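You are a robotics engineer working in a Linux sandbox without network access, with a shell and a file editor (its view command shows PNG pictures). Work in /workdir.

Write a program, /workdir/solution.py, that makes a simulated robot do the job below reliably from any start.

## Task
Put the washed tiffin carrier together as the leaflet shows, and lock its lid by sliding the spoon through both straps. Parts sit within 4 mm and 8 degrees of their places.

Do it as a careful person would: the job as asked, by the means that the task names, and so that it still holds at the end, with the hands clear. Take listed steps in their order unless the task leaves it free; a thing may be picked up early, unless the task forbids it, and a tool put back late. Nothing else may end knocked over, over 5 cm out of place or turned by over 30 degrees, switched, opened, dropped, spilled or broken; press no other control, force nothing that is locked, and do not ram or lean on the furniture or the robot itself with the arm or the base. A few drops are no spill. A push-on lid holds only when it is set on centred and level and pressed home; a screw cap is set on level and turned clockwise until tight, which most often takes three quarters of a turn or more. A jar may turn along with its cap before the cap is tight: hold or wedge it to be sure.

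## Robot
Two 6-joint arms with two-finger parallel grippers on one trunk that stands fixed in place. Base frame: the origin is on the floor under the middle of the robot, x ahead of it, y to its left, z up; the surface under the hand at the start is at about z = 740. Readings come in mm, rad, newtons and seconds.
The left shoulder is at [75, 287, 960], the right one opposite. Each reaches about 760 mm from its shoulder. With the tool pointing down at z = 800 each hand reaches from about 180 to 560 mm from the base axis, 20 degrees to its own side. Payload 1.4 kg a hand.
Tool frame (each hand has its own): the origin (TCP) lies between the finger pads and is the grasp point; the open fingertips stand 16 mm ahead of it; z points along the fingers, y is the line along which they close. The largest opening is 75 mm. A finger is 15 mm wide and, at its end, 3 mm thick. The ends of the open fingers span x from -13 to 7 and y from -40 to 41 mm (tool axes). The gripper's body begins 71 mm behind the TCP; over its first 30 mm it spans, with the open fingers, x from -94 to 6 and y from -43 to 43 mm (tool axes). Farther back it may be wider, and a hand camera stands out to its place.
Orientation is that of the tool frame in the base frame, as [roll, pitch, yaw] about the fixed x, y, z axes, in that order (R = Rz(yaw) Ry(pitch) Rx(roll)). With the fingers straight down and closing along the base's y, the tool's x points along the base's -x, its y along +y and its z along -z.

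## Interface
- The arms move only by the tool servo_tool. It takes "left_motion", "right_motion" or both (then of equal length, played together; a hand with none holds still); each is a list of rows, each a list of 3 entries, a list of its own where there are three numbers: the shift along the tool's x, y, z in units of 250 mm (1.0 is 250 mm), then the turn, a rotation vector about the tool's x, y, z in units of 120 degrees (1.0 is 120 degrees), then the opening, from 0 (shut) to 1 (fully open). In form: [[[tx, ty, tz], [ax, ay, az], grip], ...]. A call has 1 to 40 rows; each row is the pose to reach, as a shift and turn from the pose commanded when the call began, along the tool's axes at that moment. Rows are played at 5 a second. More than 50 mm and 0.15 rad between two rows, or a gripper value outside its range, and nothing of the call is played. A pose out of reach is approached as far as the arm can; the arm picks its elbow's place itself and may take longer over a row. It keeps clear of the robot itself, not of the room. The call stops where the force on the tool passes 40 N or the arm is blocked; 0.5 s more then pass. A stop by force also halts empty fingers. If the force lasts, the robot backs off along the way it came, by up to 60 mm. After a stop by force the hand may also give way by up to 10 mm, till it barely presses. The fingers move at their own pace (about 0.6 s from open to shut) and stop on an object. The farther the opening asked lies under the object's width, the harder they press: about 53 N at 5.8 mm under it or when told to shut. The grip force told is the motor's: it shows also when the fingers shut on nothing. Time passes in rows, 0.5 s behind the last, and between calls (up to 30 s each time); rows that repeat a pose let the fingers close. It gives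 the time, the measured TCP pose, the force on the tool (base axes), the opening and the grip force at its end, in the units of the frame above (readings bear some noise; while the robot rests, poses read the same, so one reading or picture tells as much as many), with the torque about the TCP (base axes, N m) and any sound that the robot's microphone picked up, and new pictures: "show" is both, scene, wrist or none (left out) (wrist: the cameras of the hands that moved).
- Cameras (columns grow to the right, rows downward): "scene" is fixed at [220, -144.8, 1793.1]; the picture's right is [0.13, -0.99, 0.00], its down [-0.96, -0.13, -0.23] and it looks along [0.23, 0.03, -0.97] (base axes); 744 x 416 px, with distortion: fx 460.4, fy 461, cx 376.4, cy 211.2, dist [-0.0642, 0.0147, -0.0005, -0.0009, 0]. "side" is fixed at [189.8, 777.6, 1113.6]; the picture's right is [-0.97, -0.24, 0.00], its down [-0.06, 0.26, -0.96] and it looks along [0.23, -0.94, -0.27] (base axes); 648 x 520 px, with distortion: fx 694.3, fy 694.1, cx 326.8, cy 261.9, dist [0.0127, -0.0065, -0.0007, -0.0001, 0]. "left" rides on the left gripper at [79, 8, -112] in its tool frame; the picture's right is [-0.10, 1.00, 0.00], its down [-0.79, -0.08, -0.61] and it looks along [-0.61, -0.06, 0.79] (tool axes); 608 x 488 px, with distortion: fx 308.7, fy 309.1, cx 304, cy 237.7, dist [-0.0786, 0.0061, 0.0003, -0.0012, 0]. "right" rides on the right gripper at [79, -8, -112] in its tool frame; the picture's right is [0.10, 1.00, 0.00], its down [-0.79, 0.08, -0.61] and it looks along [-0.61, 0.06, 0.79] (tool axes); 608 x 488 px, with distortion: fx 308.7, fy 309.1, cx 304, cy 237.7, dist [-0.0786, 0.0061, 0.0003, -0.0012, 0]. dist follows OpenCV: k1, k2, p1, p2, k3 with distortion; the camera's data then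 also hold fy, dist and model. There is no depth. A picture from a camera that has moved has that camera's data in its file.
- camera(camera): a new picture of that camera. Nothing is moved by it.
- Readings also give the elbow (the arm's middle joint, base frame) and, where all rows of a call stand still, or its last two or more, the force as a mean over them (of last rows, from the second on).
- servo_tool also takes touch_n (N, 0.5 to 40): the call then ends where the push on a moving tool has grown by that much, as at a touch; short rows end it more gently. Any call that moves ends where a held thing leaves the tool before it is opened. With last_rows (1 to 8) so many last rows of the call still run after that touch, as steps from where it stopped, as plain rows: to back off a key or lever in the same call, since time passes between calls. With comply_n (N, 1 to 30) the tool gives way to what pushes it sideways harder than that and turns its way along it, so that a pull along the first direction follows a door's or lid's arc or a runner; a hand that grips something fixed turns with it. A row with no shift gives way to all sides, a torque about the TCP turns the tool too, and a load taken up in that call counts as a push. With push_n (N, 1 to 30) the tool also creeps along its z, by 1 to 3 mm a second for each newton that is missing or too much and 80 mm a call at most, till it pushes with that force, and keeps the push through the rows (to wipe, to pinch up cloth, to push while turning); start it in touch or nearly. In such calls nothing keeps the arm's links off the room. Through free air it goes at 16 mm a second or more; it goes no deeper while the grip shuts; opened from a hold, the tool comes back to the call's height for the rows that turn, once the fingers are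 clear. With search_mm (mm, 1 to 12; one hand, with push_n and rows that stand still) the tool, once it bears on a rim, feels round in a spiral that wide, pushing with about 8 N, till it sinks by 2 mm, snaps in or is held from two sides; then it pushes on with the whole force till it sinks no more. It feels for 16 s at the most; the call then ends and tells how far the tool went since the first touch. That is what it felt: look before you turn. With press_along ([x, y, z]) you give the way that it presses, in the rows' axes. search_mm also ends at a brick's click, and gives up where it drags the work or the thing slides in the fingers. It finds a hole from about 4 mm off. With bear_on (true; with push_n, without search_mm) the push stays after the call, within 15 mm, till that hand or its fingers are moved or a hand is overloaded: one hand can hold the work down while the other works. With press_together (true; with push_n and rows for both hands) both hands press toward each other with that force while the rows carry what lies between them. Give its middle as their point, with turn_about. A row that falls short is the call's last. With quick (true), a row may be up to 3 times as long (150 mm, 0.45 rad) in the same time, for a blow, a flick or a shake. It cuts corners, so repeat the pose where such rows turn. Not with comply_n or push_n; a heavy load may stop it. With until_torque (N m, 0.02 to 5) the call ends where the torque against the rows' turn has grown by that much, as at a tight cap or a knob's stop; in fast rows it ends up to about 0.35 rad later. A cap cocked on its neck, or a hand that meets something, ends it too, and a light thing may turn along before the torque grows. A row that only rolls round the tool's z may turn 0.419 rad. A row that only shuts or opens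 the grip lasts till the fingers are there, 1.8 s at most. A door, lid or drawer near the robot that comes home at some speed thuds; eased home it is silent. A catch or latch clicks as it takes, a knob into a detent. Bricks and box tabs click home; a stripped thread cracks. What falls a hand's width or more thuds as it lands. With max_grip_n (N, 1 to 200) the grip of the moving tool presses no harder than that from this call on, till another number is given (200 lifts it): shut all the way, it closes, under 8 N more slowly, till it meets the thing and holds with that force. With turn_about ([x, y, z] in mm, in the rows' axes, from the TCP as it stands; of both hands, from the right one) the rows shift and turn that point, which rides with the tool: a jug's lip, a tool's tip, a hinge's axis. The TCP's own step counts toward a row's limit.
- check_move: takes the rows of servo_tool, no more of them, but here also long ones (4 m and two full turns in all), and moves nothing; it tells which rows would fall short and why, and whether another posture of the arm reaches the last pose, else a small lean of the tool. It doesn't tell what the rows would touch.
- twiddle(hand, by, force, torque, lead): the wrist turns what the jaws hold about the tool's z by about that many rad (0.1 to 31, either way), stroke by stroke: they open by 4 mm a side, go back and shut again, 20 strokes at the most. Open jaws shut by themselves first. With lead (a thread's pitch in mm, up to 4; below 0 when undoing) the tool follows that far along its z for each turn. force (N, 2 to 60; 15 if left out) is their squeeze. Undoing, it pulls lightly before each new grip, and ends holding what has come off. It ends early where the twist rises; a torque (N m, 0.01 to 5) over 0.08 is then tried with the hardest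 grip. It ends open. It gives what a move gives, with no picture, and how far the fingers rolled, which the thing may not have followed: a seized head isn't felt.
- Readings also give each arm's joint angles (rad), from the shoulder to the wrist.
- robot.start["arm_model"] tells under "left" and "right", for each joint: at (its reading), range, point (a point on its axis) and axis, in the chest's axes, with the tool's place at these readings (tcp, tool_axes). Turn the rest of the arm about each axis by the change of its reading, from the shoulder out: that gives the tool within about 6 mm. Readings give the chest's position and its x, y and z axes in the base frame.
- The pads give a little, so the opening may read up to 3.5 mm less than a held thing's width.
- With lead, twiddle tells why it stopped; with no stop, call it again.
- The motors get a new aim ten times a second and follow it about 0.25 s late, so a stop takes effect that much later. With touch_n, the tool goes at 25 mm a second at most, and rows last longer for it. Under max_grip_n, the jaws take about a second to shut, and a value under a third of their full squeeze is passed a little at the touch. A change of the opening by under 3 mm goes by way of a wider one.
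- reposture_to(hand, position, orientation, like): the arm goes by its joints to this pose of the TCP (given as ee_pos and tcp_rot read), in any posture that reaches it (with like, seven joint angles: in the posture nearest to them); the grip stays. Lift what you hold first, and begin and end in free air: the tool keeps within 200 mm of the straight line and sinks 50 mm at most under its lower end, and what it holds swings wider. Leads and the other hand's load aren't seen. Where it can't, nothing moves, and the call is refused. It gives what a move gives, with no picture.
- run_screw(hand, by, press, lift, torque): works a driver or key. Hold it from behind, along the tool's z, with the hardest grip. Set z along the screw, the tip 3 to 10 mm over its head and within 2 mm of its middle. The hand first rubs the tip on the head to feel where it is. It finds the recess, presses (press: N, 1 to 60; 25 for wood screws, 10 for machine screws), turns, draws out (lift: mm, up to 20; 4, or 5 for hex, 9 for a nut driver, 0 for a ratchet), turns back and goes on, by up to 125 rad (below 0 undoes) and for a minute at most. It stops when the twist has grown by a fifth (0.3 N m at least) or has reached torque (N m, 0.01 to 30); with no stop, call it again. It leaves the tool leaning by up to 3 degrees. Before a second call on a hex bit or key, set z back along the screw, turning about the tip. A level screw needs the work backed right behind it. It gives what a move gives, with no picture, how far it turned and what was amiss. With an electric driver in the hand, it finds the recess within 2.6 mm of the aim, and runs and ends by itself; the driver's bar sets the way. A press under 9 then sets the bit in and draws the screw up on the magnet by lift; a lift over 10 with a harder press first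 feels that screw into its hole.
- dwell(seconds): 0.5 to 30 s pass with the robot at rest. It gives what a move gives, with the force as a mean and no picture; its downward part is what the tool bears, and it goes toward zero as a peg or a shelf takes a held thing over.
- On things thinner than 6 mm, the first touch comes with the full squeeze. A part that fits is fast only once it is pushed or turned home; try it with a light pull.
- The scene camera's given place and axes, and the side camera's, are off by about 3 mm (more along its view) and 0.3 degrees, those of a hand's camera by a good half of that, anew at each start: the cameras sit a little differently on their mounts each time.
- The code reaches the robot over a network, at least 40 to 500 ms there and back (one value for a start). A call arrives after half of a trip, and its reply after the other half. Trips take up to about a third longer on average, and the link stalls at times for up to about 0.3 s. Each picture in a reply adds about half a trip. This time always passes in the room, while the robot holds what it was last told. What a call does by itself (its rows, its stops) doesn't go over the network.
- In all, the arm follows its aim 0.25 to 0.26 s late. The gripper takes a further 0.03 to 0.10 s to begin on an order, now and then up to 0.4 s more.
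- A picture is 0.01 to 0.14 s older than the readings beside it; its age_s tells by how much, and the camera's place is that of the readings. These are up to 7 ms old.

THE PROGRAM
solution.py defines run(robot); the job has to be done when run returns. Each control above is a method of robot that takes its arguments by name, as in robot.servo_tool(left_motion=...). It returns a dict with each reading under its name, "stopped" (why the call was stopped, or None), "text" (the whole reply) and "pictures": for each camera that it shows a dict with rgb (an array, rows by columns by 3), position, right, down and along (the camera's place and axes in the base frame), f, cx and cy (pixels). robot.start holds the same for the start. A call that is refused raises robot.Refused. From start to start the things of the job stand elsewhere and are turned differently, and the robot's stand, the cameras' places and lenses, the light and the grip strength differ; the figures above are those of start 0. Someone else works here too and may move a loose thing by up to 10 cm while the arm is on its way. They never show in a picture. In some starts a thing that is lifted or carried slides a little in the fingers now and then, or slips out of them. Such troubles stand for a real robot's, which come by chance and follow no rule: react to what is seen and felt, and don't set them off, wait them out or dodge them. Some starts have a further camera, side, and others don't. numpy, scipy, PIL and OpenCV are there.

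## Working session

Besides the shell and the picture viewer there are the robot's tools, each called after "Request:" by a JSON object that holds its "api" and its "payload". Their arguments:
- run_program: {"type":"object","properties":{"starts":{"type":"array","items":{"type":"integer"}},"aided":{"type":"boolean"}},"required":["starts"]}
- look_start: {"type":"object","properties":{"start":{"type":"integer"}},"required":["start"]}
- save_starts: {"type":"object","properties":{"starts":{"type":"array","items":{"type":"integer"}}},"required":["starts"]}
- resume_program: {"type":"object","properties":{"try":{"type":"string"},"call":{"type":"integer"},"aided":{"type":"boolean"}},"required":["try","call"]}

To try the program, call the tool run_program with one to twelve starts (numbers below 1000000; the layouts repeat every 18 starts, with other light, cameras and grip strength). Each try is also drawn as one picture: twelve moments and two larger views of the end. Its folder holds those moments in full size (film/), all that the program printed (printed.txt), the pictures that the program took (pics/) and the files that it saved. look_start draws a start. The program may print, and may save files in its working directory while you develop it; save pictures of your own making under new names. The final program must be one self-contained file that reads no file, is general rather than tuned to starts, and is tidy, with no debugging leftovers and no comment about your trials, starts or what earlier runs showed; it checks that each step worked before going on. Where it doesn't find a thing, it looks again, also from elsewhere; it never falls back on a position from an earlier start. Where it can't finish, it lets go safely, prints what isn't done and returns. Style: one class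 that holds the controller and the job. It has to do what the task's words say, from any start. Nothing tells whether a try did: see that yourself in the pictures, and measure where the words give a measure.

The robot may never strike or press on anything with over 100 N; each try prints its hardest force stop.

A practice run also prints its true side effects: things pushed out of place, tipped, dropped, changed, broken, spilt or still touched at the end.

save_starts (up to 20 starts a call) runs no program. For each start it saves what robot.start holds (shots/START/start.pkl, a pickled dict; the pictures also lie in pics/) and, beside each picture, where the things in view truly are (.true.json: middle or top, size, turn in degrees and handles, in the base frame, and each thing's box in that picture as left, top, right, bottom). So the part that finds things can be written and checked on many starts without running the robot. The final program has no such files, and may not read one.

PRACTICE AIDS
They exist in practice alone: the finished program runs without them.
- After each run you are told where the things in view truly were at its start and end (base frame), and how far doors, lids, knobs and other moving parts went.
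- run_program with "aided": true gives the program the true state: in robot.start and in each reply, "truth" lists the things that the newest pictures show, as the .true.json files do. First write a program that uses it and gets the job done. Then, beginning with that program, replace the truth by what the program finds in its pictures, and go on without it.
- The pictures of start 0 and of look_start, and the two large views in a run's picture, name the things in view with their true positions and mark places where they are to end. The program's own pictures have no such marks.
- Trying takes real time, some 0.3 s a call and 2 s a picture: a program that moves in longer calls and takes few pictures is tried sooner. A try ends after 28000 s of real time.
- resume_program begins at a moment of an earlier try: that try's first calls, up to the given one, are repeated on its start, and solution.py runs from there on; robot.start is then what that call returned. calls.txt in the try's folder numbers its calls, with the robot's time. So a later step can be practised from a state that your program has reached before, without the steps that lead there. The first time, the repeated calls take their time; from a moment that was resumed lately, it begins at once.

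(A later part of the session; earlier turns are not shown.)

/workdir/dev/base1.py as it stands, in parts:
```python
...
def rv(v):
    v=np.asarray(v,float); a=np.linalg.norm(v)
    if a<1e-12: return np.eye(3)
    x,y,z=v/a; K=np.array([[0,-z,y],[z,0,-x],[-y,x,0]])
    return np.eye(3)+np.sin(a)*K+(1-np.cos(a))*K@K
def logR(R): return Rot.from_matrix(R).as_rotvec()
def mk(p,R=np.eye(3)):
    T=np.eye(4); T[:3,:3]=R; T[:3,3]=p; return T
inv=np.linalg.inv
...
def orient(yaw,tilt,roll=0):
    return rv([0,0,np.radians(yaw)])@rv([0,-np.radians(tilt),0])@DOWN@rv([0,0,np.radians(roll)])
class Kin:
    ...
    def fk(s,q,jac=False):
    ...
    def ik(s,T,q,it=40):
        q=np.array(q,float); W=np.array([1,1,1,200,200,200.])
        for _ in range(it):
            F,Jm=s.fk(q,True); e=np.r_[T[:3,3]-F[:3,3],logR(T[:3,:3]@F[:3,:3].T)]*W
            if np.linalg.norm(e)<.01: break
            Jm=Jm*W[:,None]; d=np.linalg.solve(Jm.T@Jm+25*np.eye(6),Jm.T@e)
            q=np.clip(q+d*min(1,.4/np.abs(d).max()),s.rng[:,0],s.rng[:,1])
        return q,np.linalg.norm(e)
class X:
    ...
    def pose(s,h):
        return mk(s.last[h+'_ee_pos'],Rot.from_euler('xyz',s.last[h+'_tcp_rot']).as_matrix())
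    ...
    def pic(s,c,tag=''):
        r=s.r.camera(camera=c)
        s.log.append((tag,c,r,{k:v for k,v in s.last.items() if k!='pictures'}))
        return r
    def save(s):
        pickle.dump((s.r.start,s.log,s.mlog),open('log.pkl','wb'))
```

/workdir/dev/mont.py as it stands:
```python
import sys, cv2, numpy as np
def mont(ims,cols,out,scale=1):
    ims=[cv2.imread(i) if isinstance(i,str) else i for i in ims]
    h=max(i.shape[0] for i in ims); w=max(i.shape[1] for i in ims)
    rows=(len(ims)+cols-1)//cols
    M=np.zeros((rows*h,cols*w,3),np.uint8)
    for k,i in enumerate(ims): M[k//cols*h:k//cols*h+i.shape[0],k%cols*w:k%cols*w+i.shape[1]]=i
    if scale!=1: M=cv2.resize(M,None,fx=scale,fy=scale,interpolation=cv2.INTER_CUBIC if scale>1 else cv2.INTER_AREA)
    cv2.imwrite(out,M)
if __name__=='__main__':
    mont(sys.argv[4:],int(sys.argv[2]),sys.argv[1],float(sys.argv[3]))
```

```bash
cd /workdir && cat > dev/an1.py <<'E'
import sys; sys.path.insert(0,'dev')
from base1 import *
np.set_printoptions(suppress=True,linewidth=200)
st,log,ml=pickle.load(open(sys.argv[1]+'/log.pkl','rb'))
k=Kin(st['arm_model']['right'],np.array([0,0,960.]))
pq=None
for i,(h,cq,r) in enumerate(ml[1:]):
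    q=np.array(r['right_joint angles'])[J]
    P=mk(r['right_ee_pos'],Rot.from_euler('xyz',r['right_tcp_rot']).as_matrix())
    q2,e=k.ik(P,q)
    if pq is None: pq=cq;pm=q2;pt=0
    print(i,'%.1f'%(r['t']-pt),*['%d'%v for v in np.round((cq-pq)*1000)[:(1 if i<71 else 6)]],'|',*['%d'%v for v in np.round((q2-cq)*1000)],'|',*(['%.0f'%v for v in (q2-pm)*1000] if i<71 else ['%.1f'%np.abs((q2-q)*1000).max()]))
    pq=cq;pm=q2;pt=r['t']
E
python3 dev/an1.py runs/003_start0
```

```text
0 4.1 0 | 6 -19 -20 50 -3 31 | 0 0 0 0 0 0
1 0.8 0 | 5 -20 -19 24 -3 14 | -1 -1 1 -25 -0 -16
2 0.9 5 | 0 -21 -17 22 -9 9 | 0 4 7 -7 -1 -1
3 0.8 5 | -1 -21 -12 19 -12 5 | 4 4 9 -9 2 2
4 0.8 5 | -4 -20 -14 17 -16 0 | 2 7 4 -7 1 -0
5 0.8 5 | -8 -20 -14 17 -17 -4 | 1 5 5 -5 4 1
6 0.8 5 | -12 -19 -13 16 -17 -8 | 1 6 6 -5 5 1
7 0.9 5 | -13 -18 -17 18 -18 -11 | 4 7 2 -3 4 1
8 0.8 5 | -12 -17 -22 22 -18 -15 | 6 6 -0 -2 5 2
9 0.8 5 | -10 -18 -16 18 -19 -16 | 7 3 11 -9 4 4
10 0.8 5 | -9 -16 -17 20 -18 -15 | 6 7 4 -3 6 6
11 0.8 5 | -10 -19 -13 19 -18 -15 | 5 2 9 -6 6 5
12 0.9 5 | -11 -18 -12 15 -18 -17 | 4 6 6 -8 5 4
13 0.8 5 | -9 -20 -14 19 -19 -17 | 7 3 3 -1 4 5
14 0.8 -5 | -4 -16 -8 11 -11 -10 | 0 -1 2 -3 3 2
15 0.8 -5 | -1 -9 -6 10 -6 -5 | -2 2 -3 3 1 -0
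16 0.9 -5 | 1 -6 1 2 -3 -1 | -2 -2 2 -2 -2 -1
17 0.8 -5 | 5 -1 6 -3 2 2 | -1 0 -0 0 -0 -1
18 0.8 -5 | 10 4 10 -7 7 7 | -0 0 -1 1 -0 -0
19 0.8 -5 | 9 9 15 -11 10 12 | -6 -0 -0 1 -2 -0
20 0.9 -5 | 12 13 18 -16 14 13 | -2 -1 -2 1 -1 -4
21 0.8 -5 | 9 19 14 -15 13 11 | -8 1 -8 6 -6 -8
22 0.9 -5 | 8 23 14 -10 16 10 | -6 -1 -5 9 -2 -5
23 0.8 -5 | 10 28 12 -12 14 11 | -3 -0 -7 4 -7 -4
24 0.9 -5 | 10 31 16 -14 16 14 | -5 -1 -1 3 -3 -2
25 0.8 -5 | 11 28 18 -16 13 14 | -4 -8 -3 3 -8 -5
26 0.8 -5 | 9 29 16 -17 13 14 | -7 -5 -7 4 -5 -4
27 0.8 -5 | 11 31 18 -16 16 15 | -4 -3 -3 6 -2 -5
28 0.9 -5 | 11 27 18 -14 16 15 | -5 -9 -5 6 -5 -5
29 0.8 -5 | 10 26 21 -17 15 16 | -5 -6 -2 3 -6 -4
30 0.8 -5 | 12 32 13 -11 18 18 | -3 1 -13 11 -2 -3
31 0.9 -5 | 11 32 13 -12 16 19 | -6 -4 -5 4 -7 -4
32 0.8 -5 | 15 28 17 -14 21 21 | -1 -9 -0 2 -1 -3
33 0.8 -5 | 12 25 21 -17 17 19 | -9 -8 -1 2 -9 -7
34 0.8 -5 | 10 24 19 -15 18 20 | -7 -7 -7 7 -4 -5
35 0.9 -5 | 11 26 16 -14 18 14 | -4 -3 -8 6 -5 -11
36 0.9 -5 | 11 28 17 -15 18 12 | -5 -3 -4 4 -4 -7
37 0.8 -5 | 8 27 22 -19 17 12 | -7 -6 0 2 -7 -5
38 0.8 5 | 3 22 16 -13 12 7 | 0 0 -1 1 0 0
39 0.8 5 | -1 17 11 -8 7 1 | 1 0 -0 0 -0 -1
40 0.8 5 | -1 12 6 -3 4 -2 | 5 -0 0 -0 3 2
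41 0.9 5 | -4 9 0 3 0 -6 | 1 2 -1 1 0 1
42 0.8 5 | -9 2 -3 6 -5 -10 | 0 -2 3 -3 0 0
43 0.8 5 | -9 -1 -9 13 -10 -17 | 5 2 -2 2 1 -1
44 0.8 5 | -11 -6 -7 14 -13 -17 | 3 0 7 -4 1 5
45 1.0 5 | -8 -10 -7 11 -16 -14 | 8 1 5 -8 2 7
46 0.8 5 | -10 -14 -11 14 -15 -18 | 4 1 1 -2 6 2
47 0.8 5 | -7 -20 -10 14 -13 -16 | 8 -1 6 -6 8 6
48 0.9 5 | -9 -21 -10 14 -15 -18 | 3 4 5 -5 3 3
49 0.8 5 | -10 -17 -11 14 -14 -21 | 4 9 4 -5 6 2
50 1.1 100 | -12 -16 -8 33 -31 -33 | 97 101 103 -81 83 88
51 1.0 -100 | -3 7 16 -24 27 17 | -91 -77 -76 43 -42 -49
52 1.0 -100 | -1 1 10 -20 26 18 | -98 -107 -106 104 -102 -99
53 1.1 100 | -10 -18 -4 32 -28 -32 | 91 81 87 -48 46 50
54 1.0 100 | -5 -18 -4 30 -27 -27 | 105 100 100 -102 101 105
55 1.1 -100 | 6 17 18 -34 29 24 | -89 -65 -78 37 -44 -49
56 0.8 0 | 6 16 16 -18 18 16 | -0 -1 -2 16 -11 -8
57 0.8 0 | 6 16 16 -17 18 16 | -0 0 -1 0 -0 -0
58 0.8 -2 | 7 18 16 -18 13 13 | -1 -0 -1 1 -7 -6
59 0.9 -2 | 10 19 19 -18 14 13 | 1 -1 0 2 -0 -1
60 0.8 -2 | 11 21 21 -16 16 12 | -1 -0 -0 3 -1 -3
61 0.8 -2 | 9 24 14 -12 17 13 | -4 1 -9 6 -0 -2
62 0.8 -2 | 6 25 16 -14 13 9 | -4 -1 0 0 -6 -5
63 0.8 -2 | 9 28 16 -12 15 12 | 0 0 -2 3 0 0
64 0.9 -2 | 10 29 14 -10 17 13 | -0 -1 -5 4 -0 -0
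65 0.8 -2 | 10 26 15 -10 14 14 | -2 -4 -0 2 -5 -1
66 0.8 -2 | 11 27 17 -12 15 15 | -1 -1 -1 -0 -0 -1
67 0.8 -2 | 9 28 16 -11 14 14 | -4 -1 -2 3 -3 -4
68 0.9 -2 | 11 29 13 -10 16 14 | -1 -2 -5 3 -0 -1
69 0.8 -2 | 7 24 14 -10 12 12 | -6 -7 -1 2 -6 -4
70 0.9 -2 | 9 26 14 -10 14 15 | 0 0 -2 3 0 1
71 0.8 -2 -2 -2 2 -2 -2 | 11 26 14 -9 16 16 | 1.6
72 1.0 51 -124 110 45 22 209 | 0 15 -16 -12 -5 -32 | 1.7
73 1.2 222 -212 44 -25 179 187 | 0 8 -11 20 -32 -22 | 1.3
74 2.3 -152 520 -114 34 -174 624 | 14 -14 21 -16 26 -24 | 1.8
75 2.2 -11 -178 -289 201 -62 -822 | 9 18 22 -24 18 42 | 1.3
76 1.8 -35 -344 848 -523 -63 -688 | 12 22 -18 47 22 43 | 1.4
77 2.0 60 323 -522 484 120 719 | -4 -12 18 -39 -14 -32 | 1.4
78 1.6 -122 -79 -195 69 -39 -489 | 15 14 30 -28 23 32 | 1.2
79 1.6 -363 102 36 -33 -26 -782 | 2 -20 1 4 13 47 | 1.4
80 1.7 210 -638 733 -586 22 425 | -20 5 -15 55 -30 -44 | 1.8
81 1.6 -211 258 -323 384 17 172 | 8 -16 20 -33 -12 -24 | 1.0
82 1.2 -76 150 -146 160 20 214 | 10 -13 21 -28 -12 -31 | 1.3
83 1.6 48 -61 38 -453 30 224 | -6 18 -20 47 -21 -23 | 1.6
84 1.9 385 468 -578 553 56 -40 | -6 -24 29 -46 -16 11 | 0.6
85 1.8 -437 -204 517 -197 -94 -24 | 0 29 -15 23 26 12 | 1.4
86 2.0 71 -227 145 -232 35 732 | -6 15 -14 29 -18 -38 | 1.5
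87 3.8 502 132 74 -31 -37 -1187 | -12 -12 -14 13 5 24 | 1.8
88 2.2 -563 -130 -244 138 54 294 | 11 2 21 -26 -10 -26 | 1.5
89 2.5 645 263 26 -235 12 467 | -9 -11 19 17 -6 -25 | 1.8
90 1.8 145 -360 284 6 -48 -513 | 0 14 -18 0 17 37 | 2.1
91 2.0 -625 87 -299 126 -175 250 | 18 -10 21 -38 29 -19 | 1.8
92 1.2 140 183 -295 374 105 -83 | 0 -12 17 -49 -19 25 | 2.1
93 1.7 -152 -516 641 -252 50 -35 | 20 3 -6 32 -7 27 | 1.6
94 0.8 -75 137 -50 -29 -128 -56 | 14 -16 39 13 39 27 | 1.4
95 1.7 121 303 -465 216 124 667 | -12 -24 34 -44 -18 -50 | 0.9
96 1.6 141 159 315 -593 -190 -249 | -4 -15 -8 44 29 26 | 1.6
97 1.5 274 -72 9 372 217 340 | -13 23 -7 -30 -23 -40 | 1.1
98 1.6 -200 -35 -88 -191 173 -214 | 7 23 10 29 -16 24 | 2.9
99 2.5 218 327 -758 813 -179 -701 | -4 -20 25 -44 15 32 | 0.9
100 2.0 -484 -156 463 -419 25 -123 | 5 17 -5 16 1 19 | 1.6
101 2.3 -51 -219 395 -374 -319 -898 | 12 23 -16 23 29 48 | 1.6
```

```bash
cd /workdir && python3 - <<'E'
s=open('dev/base1.py').read()
s+='''
FR=np.array([10,23,15,16,16,16])*1e-3
_lf=None
def say(*a):
    global _lf
    if _lf is None: _lf=open('log.txt','w')
    print(*a,file=_lf,flush=True)
class Y(X):
    def __init__(s,robot):
        X.__init__(s,robot); s.b={h:np.zeros(6) for h in s.k}
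    def q(s,h):
        q=np.array(s.last[h+'_joint angles'])[J]
        return s.k[h].ik(s.pose(h),q)[0]
    def follow(s,h,qs,hold=3,learn=True,**kw):
        q=s.q(h); d=np.clip((s.cq[h]-q-s.b[h])/FR,-1,1); out=[]
        for a in qs:
            d=np.clip(d+(a-q)/.002,-1,1); q=a; out.append(a+s.b[h]+FR*d)
        out+=[out[-1]]*hold
        for i in range(0,len(out),40): s.play(h,out[i:i+40],**kw)
        if learn: s.b[h]+=.6*(qs[-1]-s.q(h))*(np.abs(d)>.9)
    def move(s,h,T,step=28,joint=False,**kw):
        k=s.k[h]; q=s.q(h); T0=k.fk(q); d=T[:3,3]-T0[:3,3]; w=logR(T[:3,:3]@T0[:3,:3].T)
        n=int(max(1,np.ceil(np.linalg.norm(d)/step),np.ceil(np.linalg.norm(w)/.1))); qs=[]
        for i in [.1,.4]+list(range(1,n+1)):
            q,e=k.ik(mk(T0[:3,3]+d*i/n,rv(w*i/n)@T0[:3,:3]),q); qs.append(q)
        s.follow(h,qs,**kw)
        P=s.pose(h)
        say('move',h,np.round(T[:3,3],1),'ik %.1f'%e,'err',np.round(P[:3,3]-T[:3,3],1),np.round(np.degrees(logR(P[:3,:3]@T[:3,:3].T)),1),'b',np.round(s.b[h]*1000),'w',s.last[h+'_grip_width'],s.last['stopped'],'t',s.last['t'])
    def play(s,h,qs,**kw):
        k=s.k[h]; out=[]; p=s.cq[h]
        for q in qs:
            D=inv(k.fk(p))@k.fk(q); n=int(np.ceil(max(np.linalg.norm(D[:3,3])/45,np.linalg.norm(logR(D[:3,:3]))/.135,1e-6)))
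            out+=[p+(q-p)*i/n for i in range(1,n+1)]; p=q
        for i in range(0,len(out),40): X.play(s,h,out[i:i+40],**kw)
    def view(s,h,target,yaw,tilt,roll,dist,tag,safe=None,ang=15):
        R=orient(yaw,tilt,roll); c=np.array([79,0,-112.])+dist*np.array([-np.sin(np.radians(ang)),0,np.cos(np.radians(ang))])
        p=np.array(target,float)-R@c
        if safe:
            P=s.pose(h); P[2,3]=max(safe,P[2,3]); s.move(h,P,hold=0,learn=False)
            s.move(h,mk([p[0],p[1],max(safe,p[2])],R),hold=0,learn=False)
        s.move(h,mk(p,R),hold=5); s.pic(h,tag)
'''
open('dev/base2.py','w').write(s)
E
cat dev/base2.py > solution.py; cat >> solution.py <<'E'
def run(robot):
    x=Y(robot); h='right'
    x.move('left',mk([300,330,980],orient(0,0)))
    x.view(h,[330,-329,770],0,0,0,190,'tin',safe=900,ang=20)
    x.view(h,[330,-329,770],60,0,0,190,'tin',ang=20)
    x.view(h,[330,-329,770],75,35,0,220,'tin',ang=12)
    x.view(h,[532,-333,760],0,15,0,190,'lid',safe=880,ang=18)
    x.view(h,[532,-333,760],0,50,0,230,'lid',ang=12)
    x.view(h,[532,-333,760],50,40,0,220,'lid',ang=12)
    x.view(h,[512,-215,755],0,15,0,180,'cup',safe=860,ang=18)
    x.view(h,[371,-184,755],20,0,0,175,'div',safe=860,ang=18)
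    x.view(h,[371,-184,755],30,30,0,185,'div',ang=12)
    x.view(h,[385,-51,750],40,0,0,175,'rack',safe=840,ang=18)
    x.view(h,[385,-51,750],40,35,0,185,'rack',ang=12)
    x.view(h,[277,-135,755],10,0,0,175,'spoon',safe=850,ang=18)
    x.view(h,[277,-135,755],10,25,0,175,'spoon',ang=12)
    x.view(h,[277,-185,755],85,0,0,165,'spoon',safe=830,ang=18)
    x.view(h,[544,-24,860],30,20,0,230,'frame',safe=970,ang=18)
    x.view(h,[544,-24,860],65,35,0,230,'frame',ang=12)
    x.view(h,[482,-9,885],10,35,0,170,'frame',safe=970,ang=12)
    x.view(h,[670,-238,780],0,35,0,170,'leaf',safe=970,ang=15)
    x.view(h,[720,-150,850],0,35,0,170,'leaf',ang=15)
    x.move(h,mk([400,-330,980],orient(0,0)))
    h='left'
    x.view(h,[720,55,850],-5,35,0,170,'leaf',safe=980,ang=15)
    x.view(h,[544,-24,860],-14,25,0,230,'frame',safe=980,ang=18)
    x.view(h,[544,-24,860],-75,30,0,240,'frame',ang=15)
    x.move(h,mk([440,0,960],orient(-14,35)))
    x.move(h,mk([462,-4,905],orient(-14,35))); x.pic(h,'pre'); x.pic('side','pre')
    x.move(h,mk([482,-9,870],orient(-14,35))); x.move(h,mk([482,-9,870],orient(-14,35))); x.pic(h,'at'); x.pic('side','at')
    x.play(h,[x.cq[h]]*6,grip=0); x.pic(h,'shut')
    x.move(h,mk([482,-9,900],orient(-14,35)),step=5); x.pic(h,'lift'); x.pic('side','lift')
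    say(robot.dwell(seconds=1)['text'])
    x.move(h,mk([430,40,940],orient(-24,35)),step=8); x.pic(h,'lift'); x.pic('side','lift')
    x.save()
E
```

```text
(no output)
```

Request:
{"api": "run_program", "payload": {"starts": [0], "aided": true}}

```text
start 0: the program ran to its end; ended at 156 s after 87 calls; force stops 0; side effects: none; picture: runs/004_start0/film.png
truly, at the start (base frame, mm): tiffin frame middle [544.0, -24.0, 820.0], turned 166.0 degrees; green tin middle [330.0, -329.0, 763.0], turned -8.0 degrees; yellow tin middle [508.0, 186.0, 763.0], turned 142.0 degrees; red tin middle [327.0, 101.0, 763.0], turned 86.0 degrees; rice rack middle [385.0, -51.0, 755.0], turned -166.0 degrees; divider middle [371.0, -184.0, 755.0], turned -19.0 degrees; sauce cup middle [512.0, -215.0, 754.0], turned 177.0 degrees; tiffin lid middle [532.0, -333.0, 762.0], turned 4.0 degrees; long spoon middle [277.0, -135.0, 757.0], turned -87.0 degrees; spoon rest middle [277.0, -132.0, 748.0], turned -87.0 degrees; thumb nut middle [306.0, 330.0, 748.0], turned -90.0 degrees; new washer middle [391.0, 325.0, 759.0], turned -90.0 degrees; knurled headgear middle [476.0, 315.0, 778.0], turned -90.0 degrees
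truly, at the end (base frame, mm): tiffin frame middle [481.0, -8.0, 820.0], turned -133.0 degrees; green tin middle [330.0, -329.0, 763.0], turned -8.0 degrees; yellow tin middle [508.0, 186.0, 763.0], turned 142.0 degrees; red tin middle [327.0, 101.0, 763.0], turned 86.0 degrees; rice rack middle [382.0, -52.0, 755.0], turned -167.0 degrees; divider middle [371.0, -184.0, 755.0], turned -19.0 degrees; sauce cup middle [512.0, -215.0, 754.0], turned 177.0 degrees; tiffin lid middle [532.0, -333.0, 762.0], turned 4.0 degrees; long spoon middle [277.0, -135.0, 757.0], turned -87.0 degrees; spoon rest middle [277.0, -132.0, 748.0], turned -87.0 degrees; knurled headgear middle [476.0, 315.0, 778.0], turned -90.0 degrees; tiffin leaflet middle [736.0, -99.0, 873.0], turned -90.0 degrees; new washer middle [391.0, 325.0, 759.0], turned -90.0 degrees; bell cover middle [546.0, 400.0, 760.0], turned -90.0 degrees
```

```bash
cd /workdir; R=$(ls -d runs/* | tail -1); cut -c1-170 $R/log.txt | sed 's/  */ /g' | tail -42 | grep -v -e ^right -e chest; python3 - $R <<'E'
import sys,pickle; sys.path.insert(0,'dev')
from mont import mont
st,log,ml=pickle.load(open(sys.argv[1]+'/log.pkl','rb'))
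ims=[r['pictures'][c]['rgb'][:,:,::-1] for t,c,r,l in log]
print([(i,l[0]) for i,l in enumerate(log)])
mont([i[:330] for i in ims[:12]],3,'v/a.png'); mont([i[:330] for i in ims[12:22]],3,'v/b.png'); mont(ims[22:],3,'v/c.png',.8)
E
```

```text
move right [555.4 -50.6 988.8] ik 0.0 err [4.4 1.5 7.9] [ 0.6 -1.5 -0. ] b [ 1. 18. -62. 1. 3. 0.] w 74.9 None t 91.0
move right [486.6 -8.2 970. ] ik 0.0 err [ 6.4 11. 7.1] [ 1.2 -1.7 1.9] b [ 1. 18. -62. 1. 3. 0.] w 74.9 None t 94.0
move right [486.6 -8.2 954.5] ik 0.0 err [8.8 6.5 6.9] [ 1.2 -1.6 -0.4] b [ 1. 7. -36. 5. 0. -3.] w 74.9 None t 96.2
move right [495.4 -1.7 970. ] ik 0.0 err [ 5.2 3.6 10.3] [ 1.3 -1.6 -0. ] b [ 1. 7. -36. 5. 0. -3.] w 74.9 None t 97.7
move right [ 668.7 -238. 970. ] ik 29.3 err [-17.7 -8. -8.6] [ 0.1 -2.4 -0.3] b [ 1. 7. -36. 5. 0. -3.] w 74.9 None t 100.9
move right [ 668.7 -238. 842.8] ik 0.0 err [0.9 2.4 1.2] [ 0.3 -0.4 0.3] b [ -1. 10. -36. 12. 3. -4.] w 74.9 None t 104.2
move right [ 718.7 -150. 912.8] ik 63.5 err [-67.5 -12.4 -29.9] [-0.4 1. 0.6] b [ -5. -10. -12. -17. 3. -3.] w 74.9 None t 107.5
move right [ 400. -330. 980.] ik 0.0 err [ 5. -4.8 5.8] [-0.3 -1.8 -0.2] b [ 1. -5. -2. -12. 3. 1.] w 74.9 None t 111.7
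move left [305. 332.4 980. ] ik 0.0 err [-0.2 0. -1.1] [ 0. 0.1 -0. ] b [ 3. -8. -0. -3. 1. 4.] w 74.9 None t 112.9
move left [718.7 55.1 980. ] ik 110.6 err [-94.1 32.1 -43.5] [-0.9 -1.8 -0.4] b [ 3. -8. -0. -3. 1. 4.] w 74.9 None t 117.8
move left [718.7 55.1 912.8] ik 90.0 err [-79.6 33.9 -23.9] [-0.2 -2. 0.2] b [ 3. 8. -29. 14. -5. 4.] w 74.9 None t 120.7
move left [639.1 89. 980. ] ik 29.9 err [-25.1 11.7 -25.3] [ 0.3 0.7 -0.1] b [ 3. 8. -29. 14. -5. 4.] w 74.9 None t 122.8
move left [507.2 -14.8 980. ] ik 20.0 err [-20.9 4.7 -0.4] [-1.2 -0.4 -0.7] b [ 3. 8. -29. 14. -5. 4.] w 74.9 None t 125.5
move left [507.2 -14.8 960.1] ik 11.5 err [-9.1 3.9 11.8] [-1.5 -1.7 -0.1] b [ 1. 29. -31. 16. -4. 2.] w 74.9 None t 127.9
move left [532.3 19.7 972.2] ik 16.4 err [-16.5 8.9 -19.6] [0.2 0.6 0.1] b [ 2. 29. -359. 181. -3. 2.] w 74.9 None t 132.5
move left [440. 0. 960.] ik 0.0 err [ 14.3 -17. 82.8] [-4.6 -4.4 -0.4] b [ 0. 15. -166. 69. 4. 1.] w 74.9 None t 136.8
move left [462. -4. 905.] ik 0.0 err [ 19.6 -13.1 39.3] [-2.2 -3.5 0.2] b [ 1. 7. -78. 31. 4. 3.] w 74.9 None t 139.6
move left [482. -9. 870.] ik 0.0 err [ 9.3 -10.4 16.6] [-1.1 -1.3 0.3] b [ -2. -3. -27. 7. 2. -2.] w 74.9 None t 142.2
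move left [482. -9. 870.] ik 0.0 err [ 5.3 -3.6 5.4] [-0.4 -0.4 -0.3] b [-0. -9. -6. -2. 4. 1.] w 74.9 None t 144.0
move left [482. -9. 900.] ik 0.0 err [ 0. -1. -0.1] [-0.3 -0.2 0. ] b [ -1. -7. -10. 5. 4. -1.] w 0.0 None t 149.6
t: 151.6
left_ee_pos: [482.3, -10.4, 900.6]
left_tcp_rot: [-3.135, 0.618, 2.901]
left_force: [0.7, 0.3, -1.0]
left_mean force: [0.03, 0.47, -1.72]
left_torque: [-0.02, -0.01, -0.04]
left_grip_width: 0.0
left_grasp_force: 38.0
left_joint angles: [0.681, 0.653, 0.0, 1.344, 0.572, 1.815, 0.367]
left_elbow: [200.0, 186.1, 1169.9]
move left [430. 40. 940.] ik 0.0 err [ 3.9 -0.9 6.3] [-0.5 -0.5 0. ] b [ 2. -7. 2. 1. 7. 1.] w 0.0 None t 155.5
[(0, 'tin'), (1, 'tin'), (2, 'tin'), (3, 'lid'), (4, 'lid'), (5, 'lid'), (6, 'cup'), (7, 'div'), (8, 'div'), (9, 'rack'), (10, 'rack'), (11, 'spoon'), (12, 'spoon'), (13, 'spoon'), (14, 'frame'), (15, 'frame'), (16, 'frame'), (17, 'leaf'), (18, 'leaf'), (19, 'leaf'), (20, 'frame'), (21, 'frame'), (22, 'pre'), (23, 'pre'), (24, 'at'), (25, 'at'), (26, 'shut'), (27, 'lift'), (28, 'lift'), (29, 'lift'), (30, 'lift')]
```

View /workdir/v/a.png

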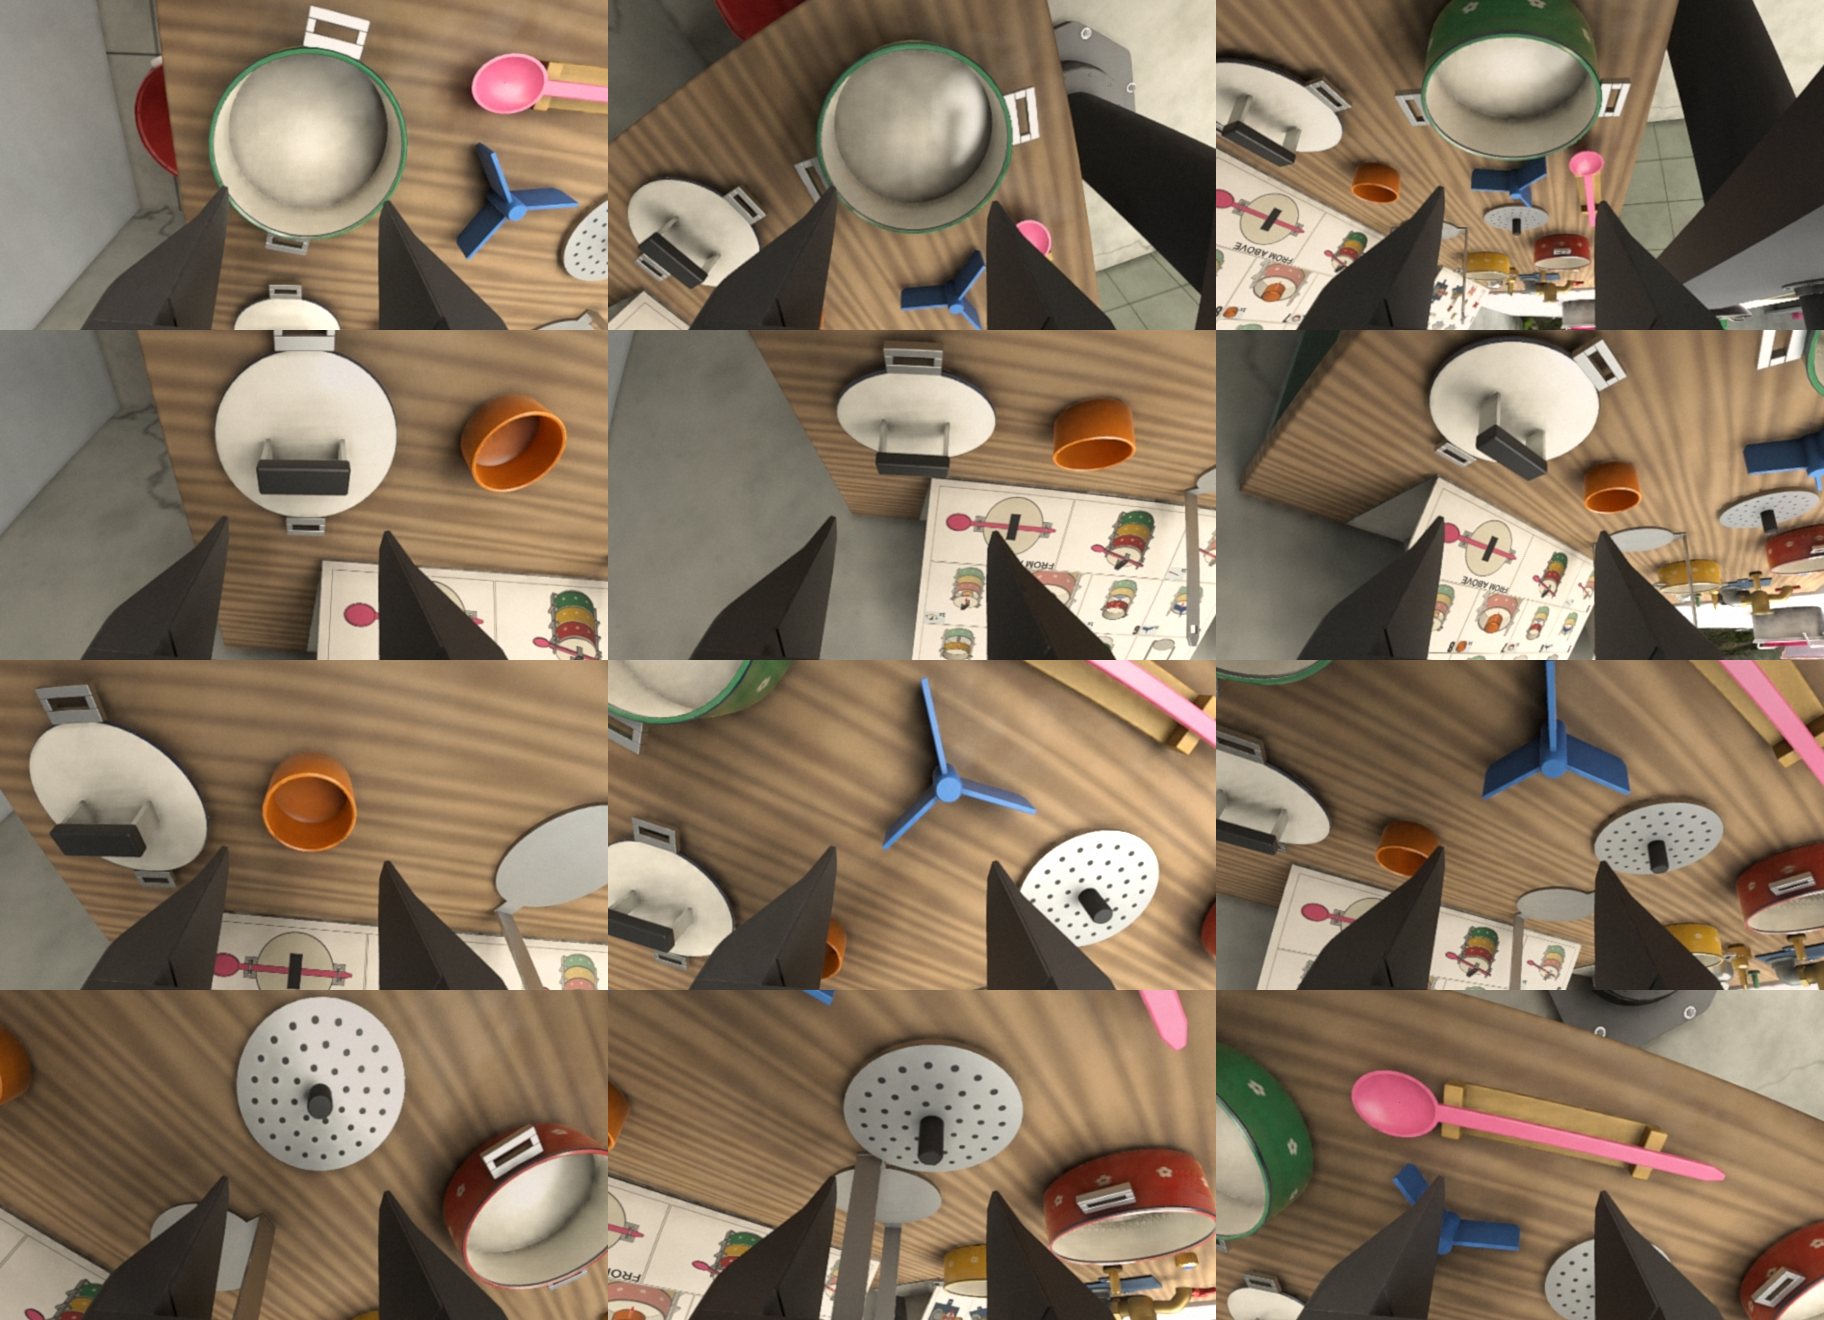

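View /workdir/v/b.png

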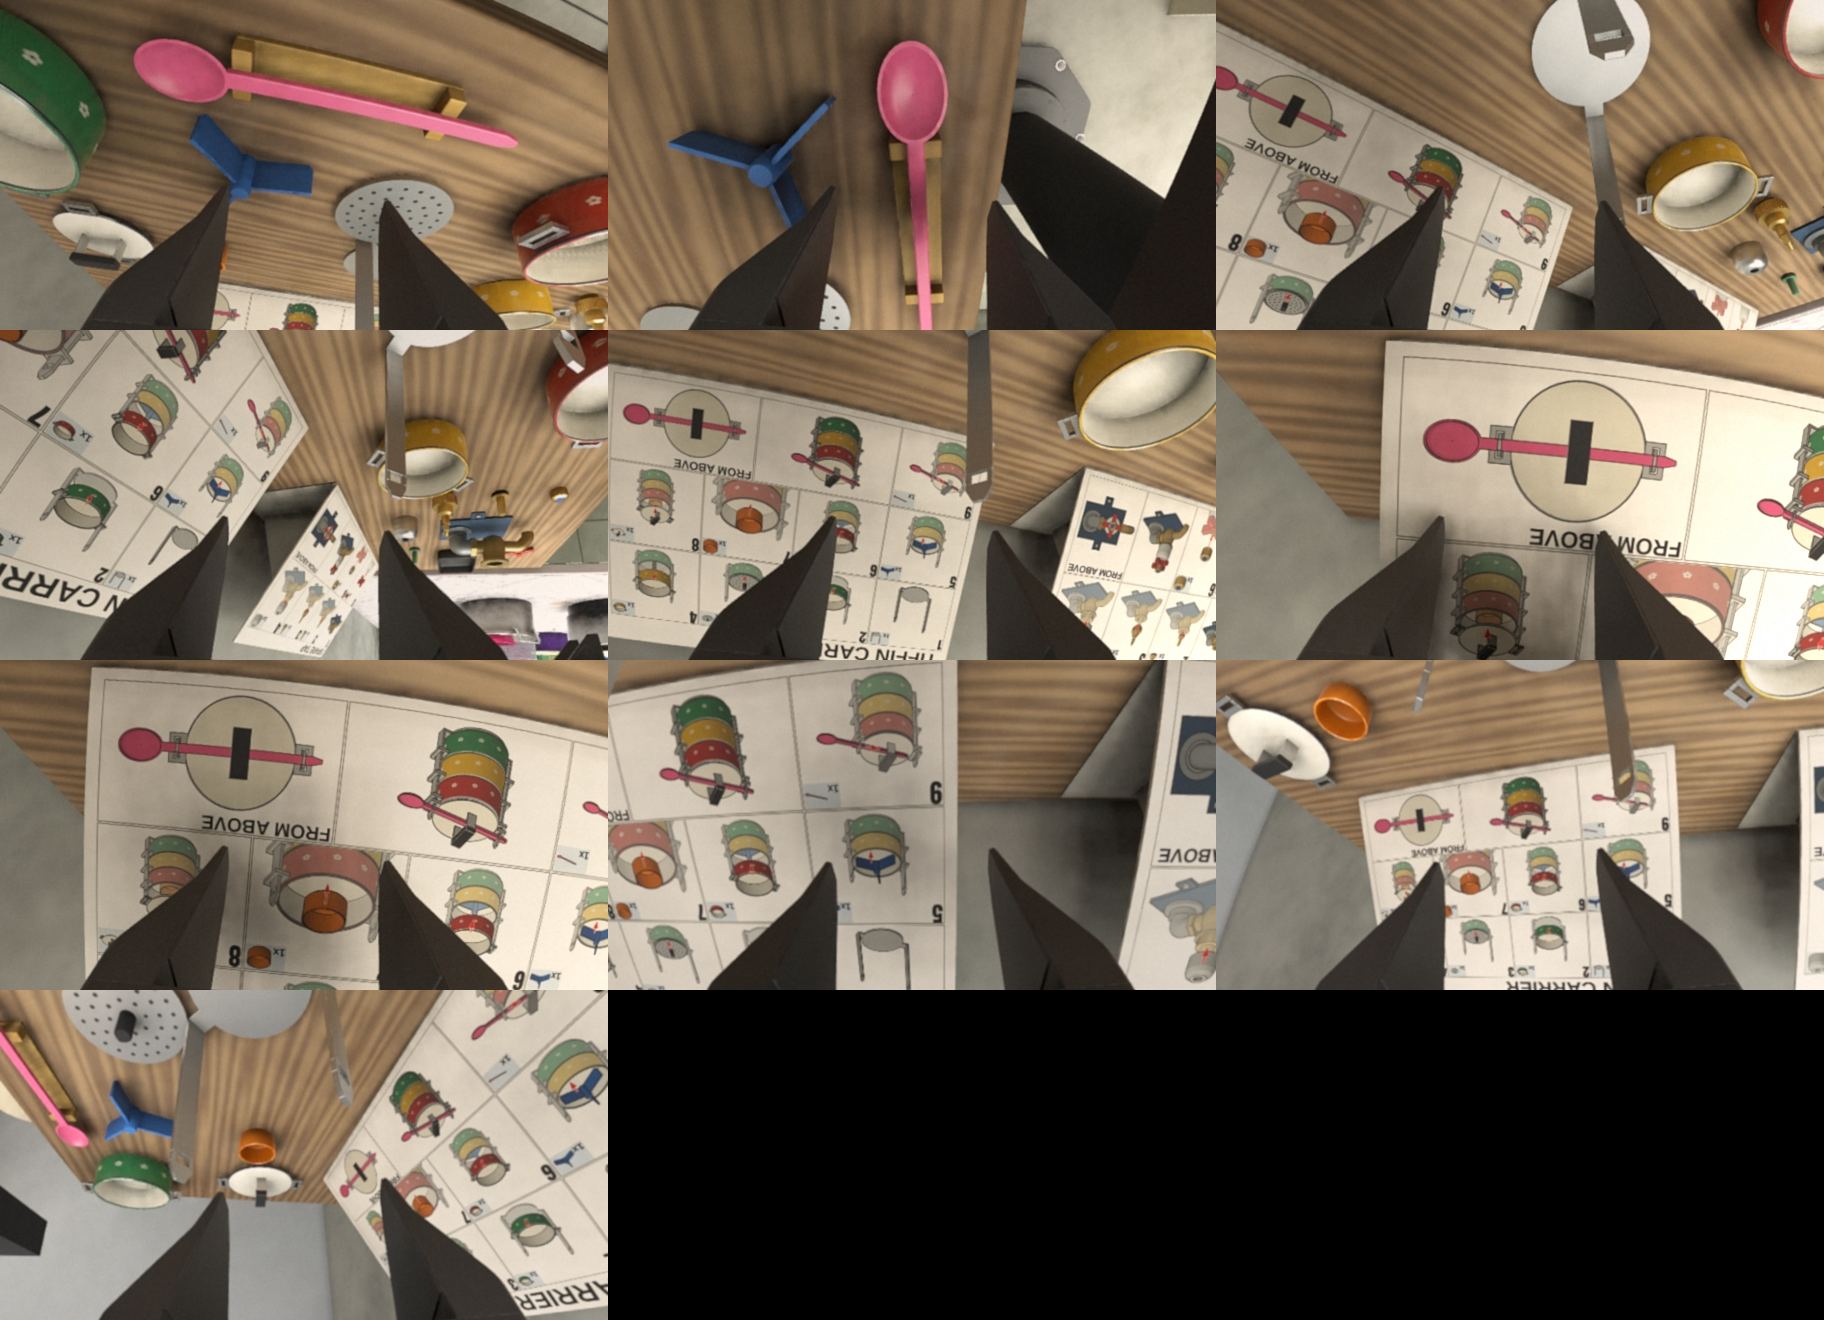

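View /workdir/v/c.png

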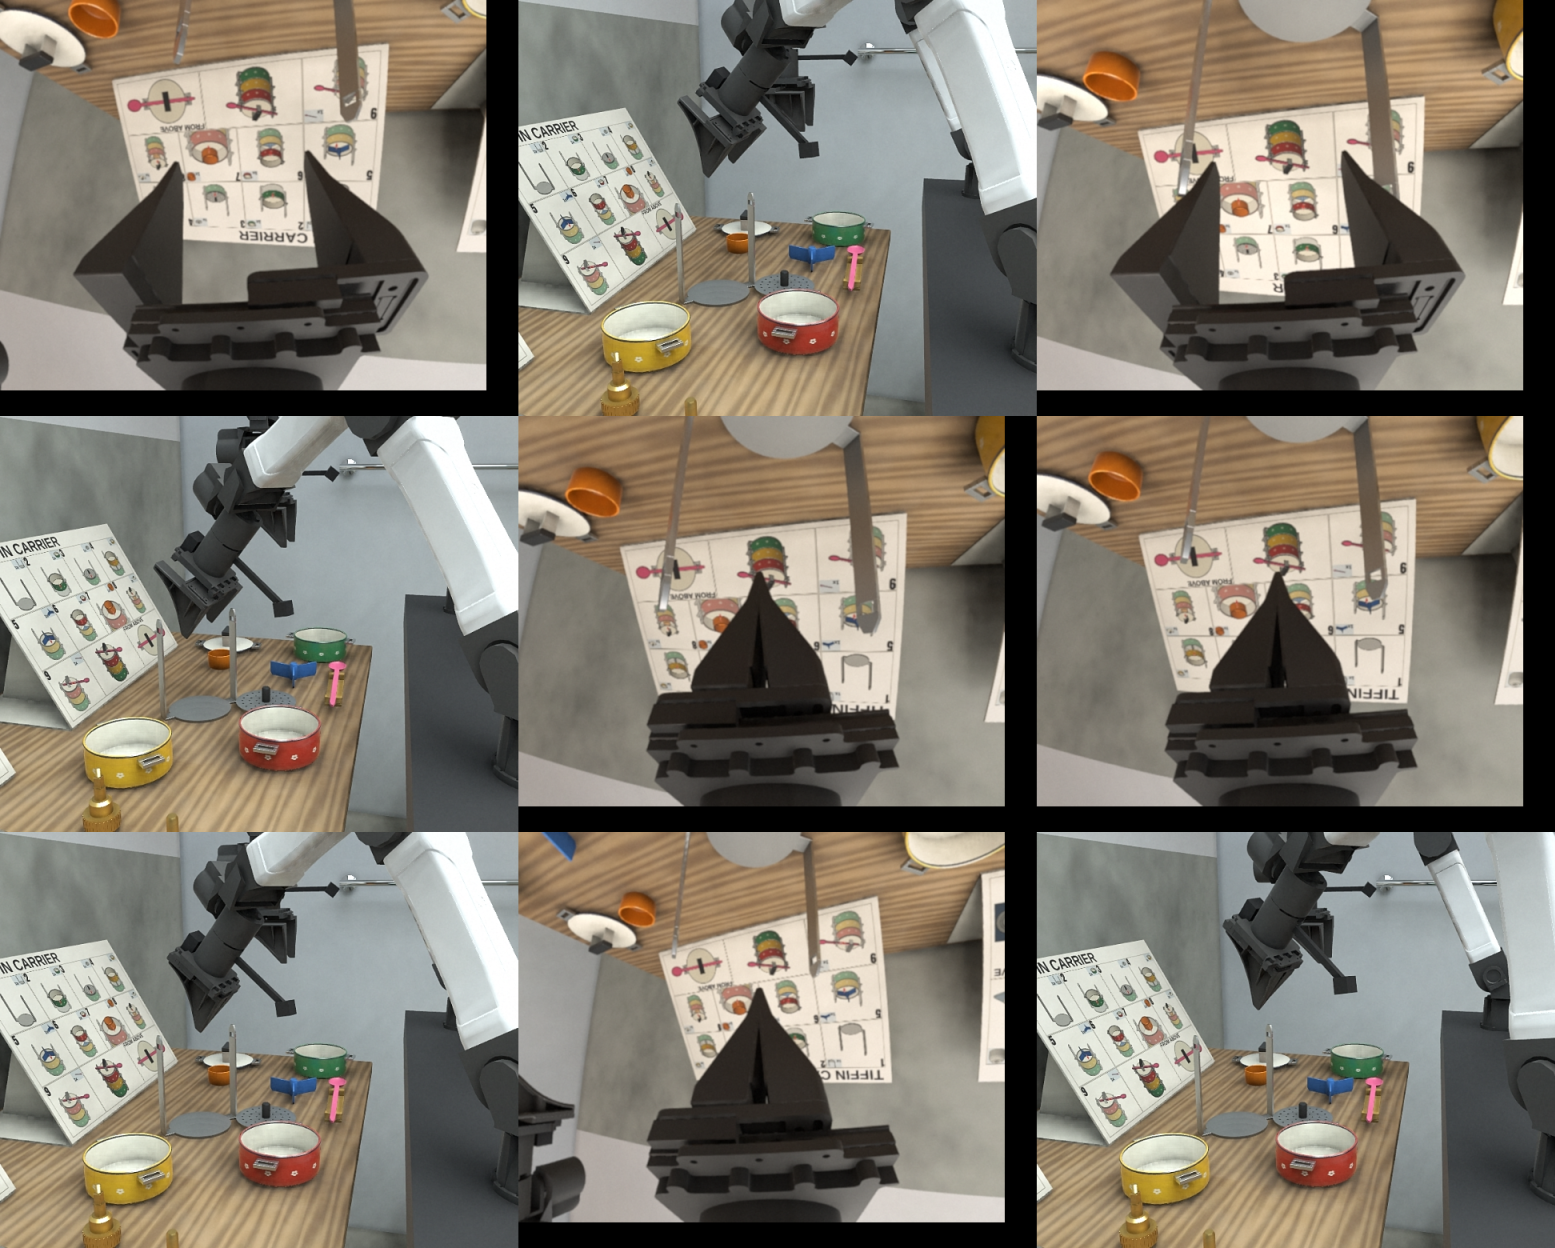

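```bash
cd /workdir && python3 - <<'E'
import sys,pickle,cv2; sys.path.insert(0,'dev')
from mont import mont
st,log,ml=pickle.load(open('runs/004_start0/log.pkl','rb'))
ims=[r['pictures'][c]['rgb'][:,:,::-1] for t,c,r,l in log]
def z(i,x,y,r=50):
    x=min(max(x,r),ims[i].shape[1]-r); y=max(y,r)
    return cv2.resize(ims[i][y-r:y+r,x-r:x+r],(400,400),interpolation=cv2.INTER_CUBIC)
mont([z(0,338,40,40),z(9,515,160,50),z(10,500,210,50),z(14,390,40,40),z(16,372,150,30),z(5,300,110,60),z(6,80,60,50),z(4,305,90,70),z(12,470,110,55),z(12,220,70,55),z(19,265,190,50),z(18,330,240,65)],4,'v/a.png')
E
```

```text
(no output)
```

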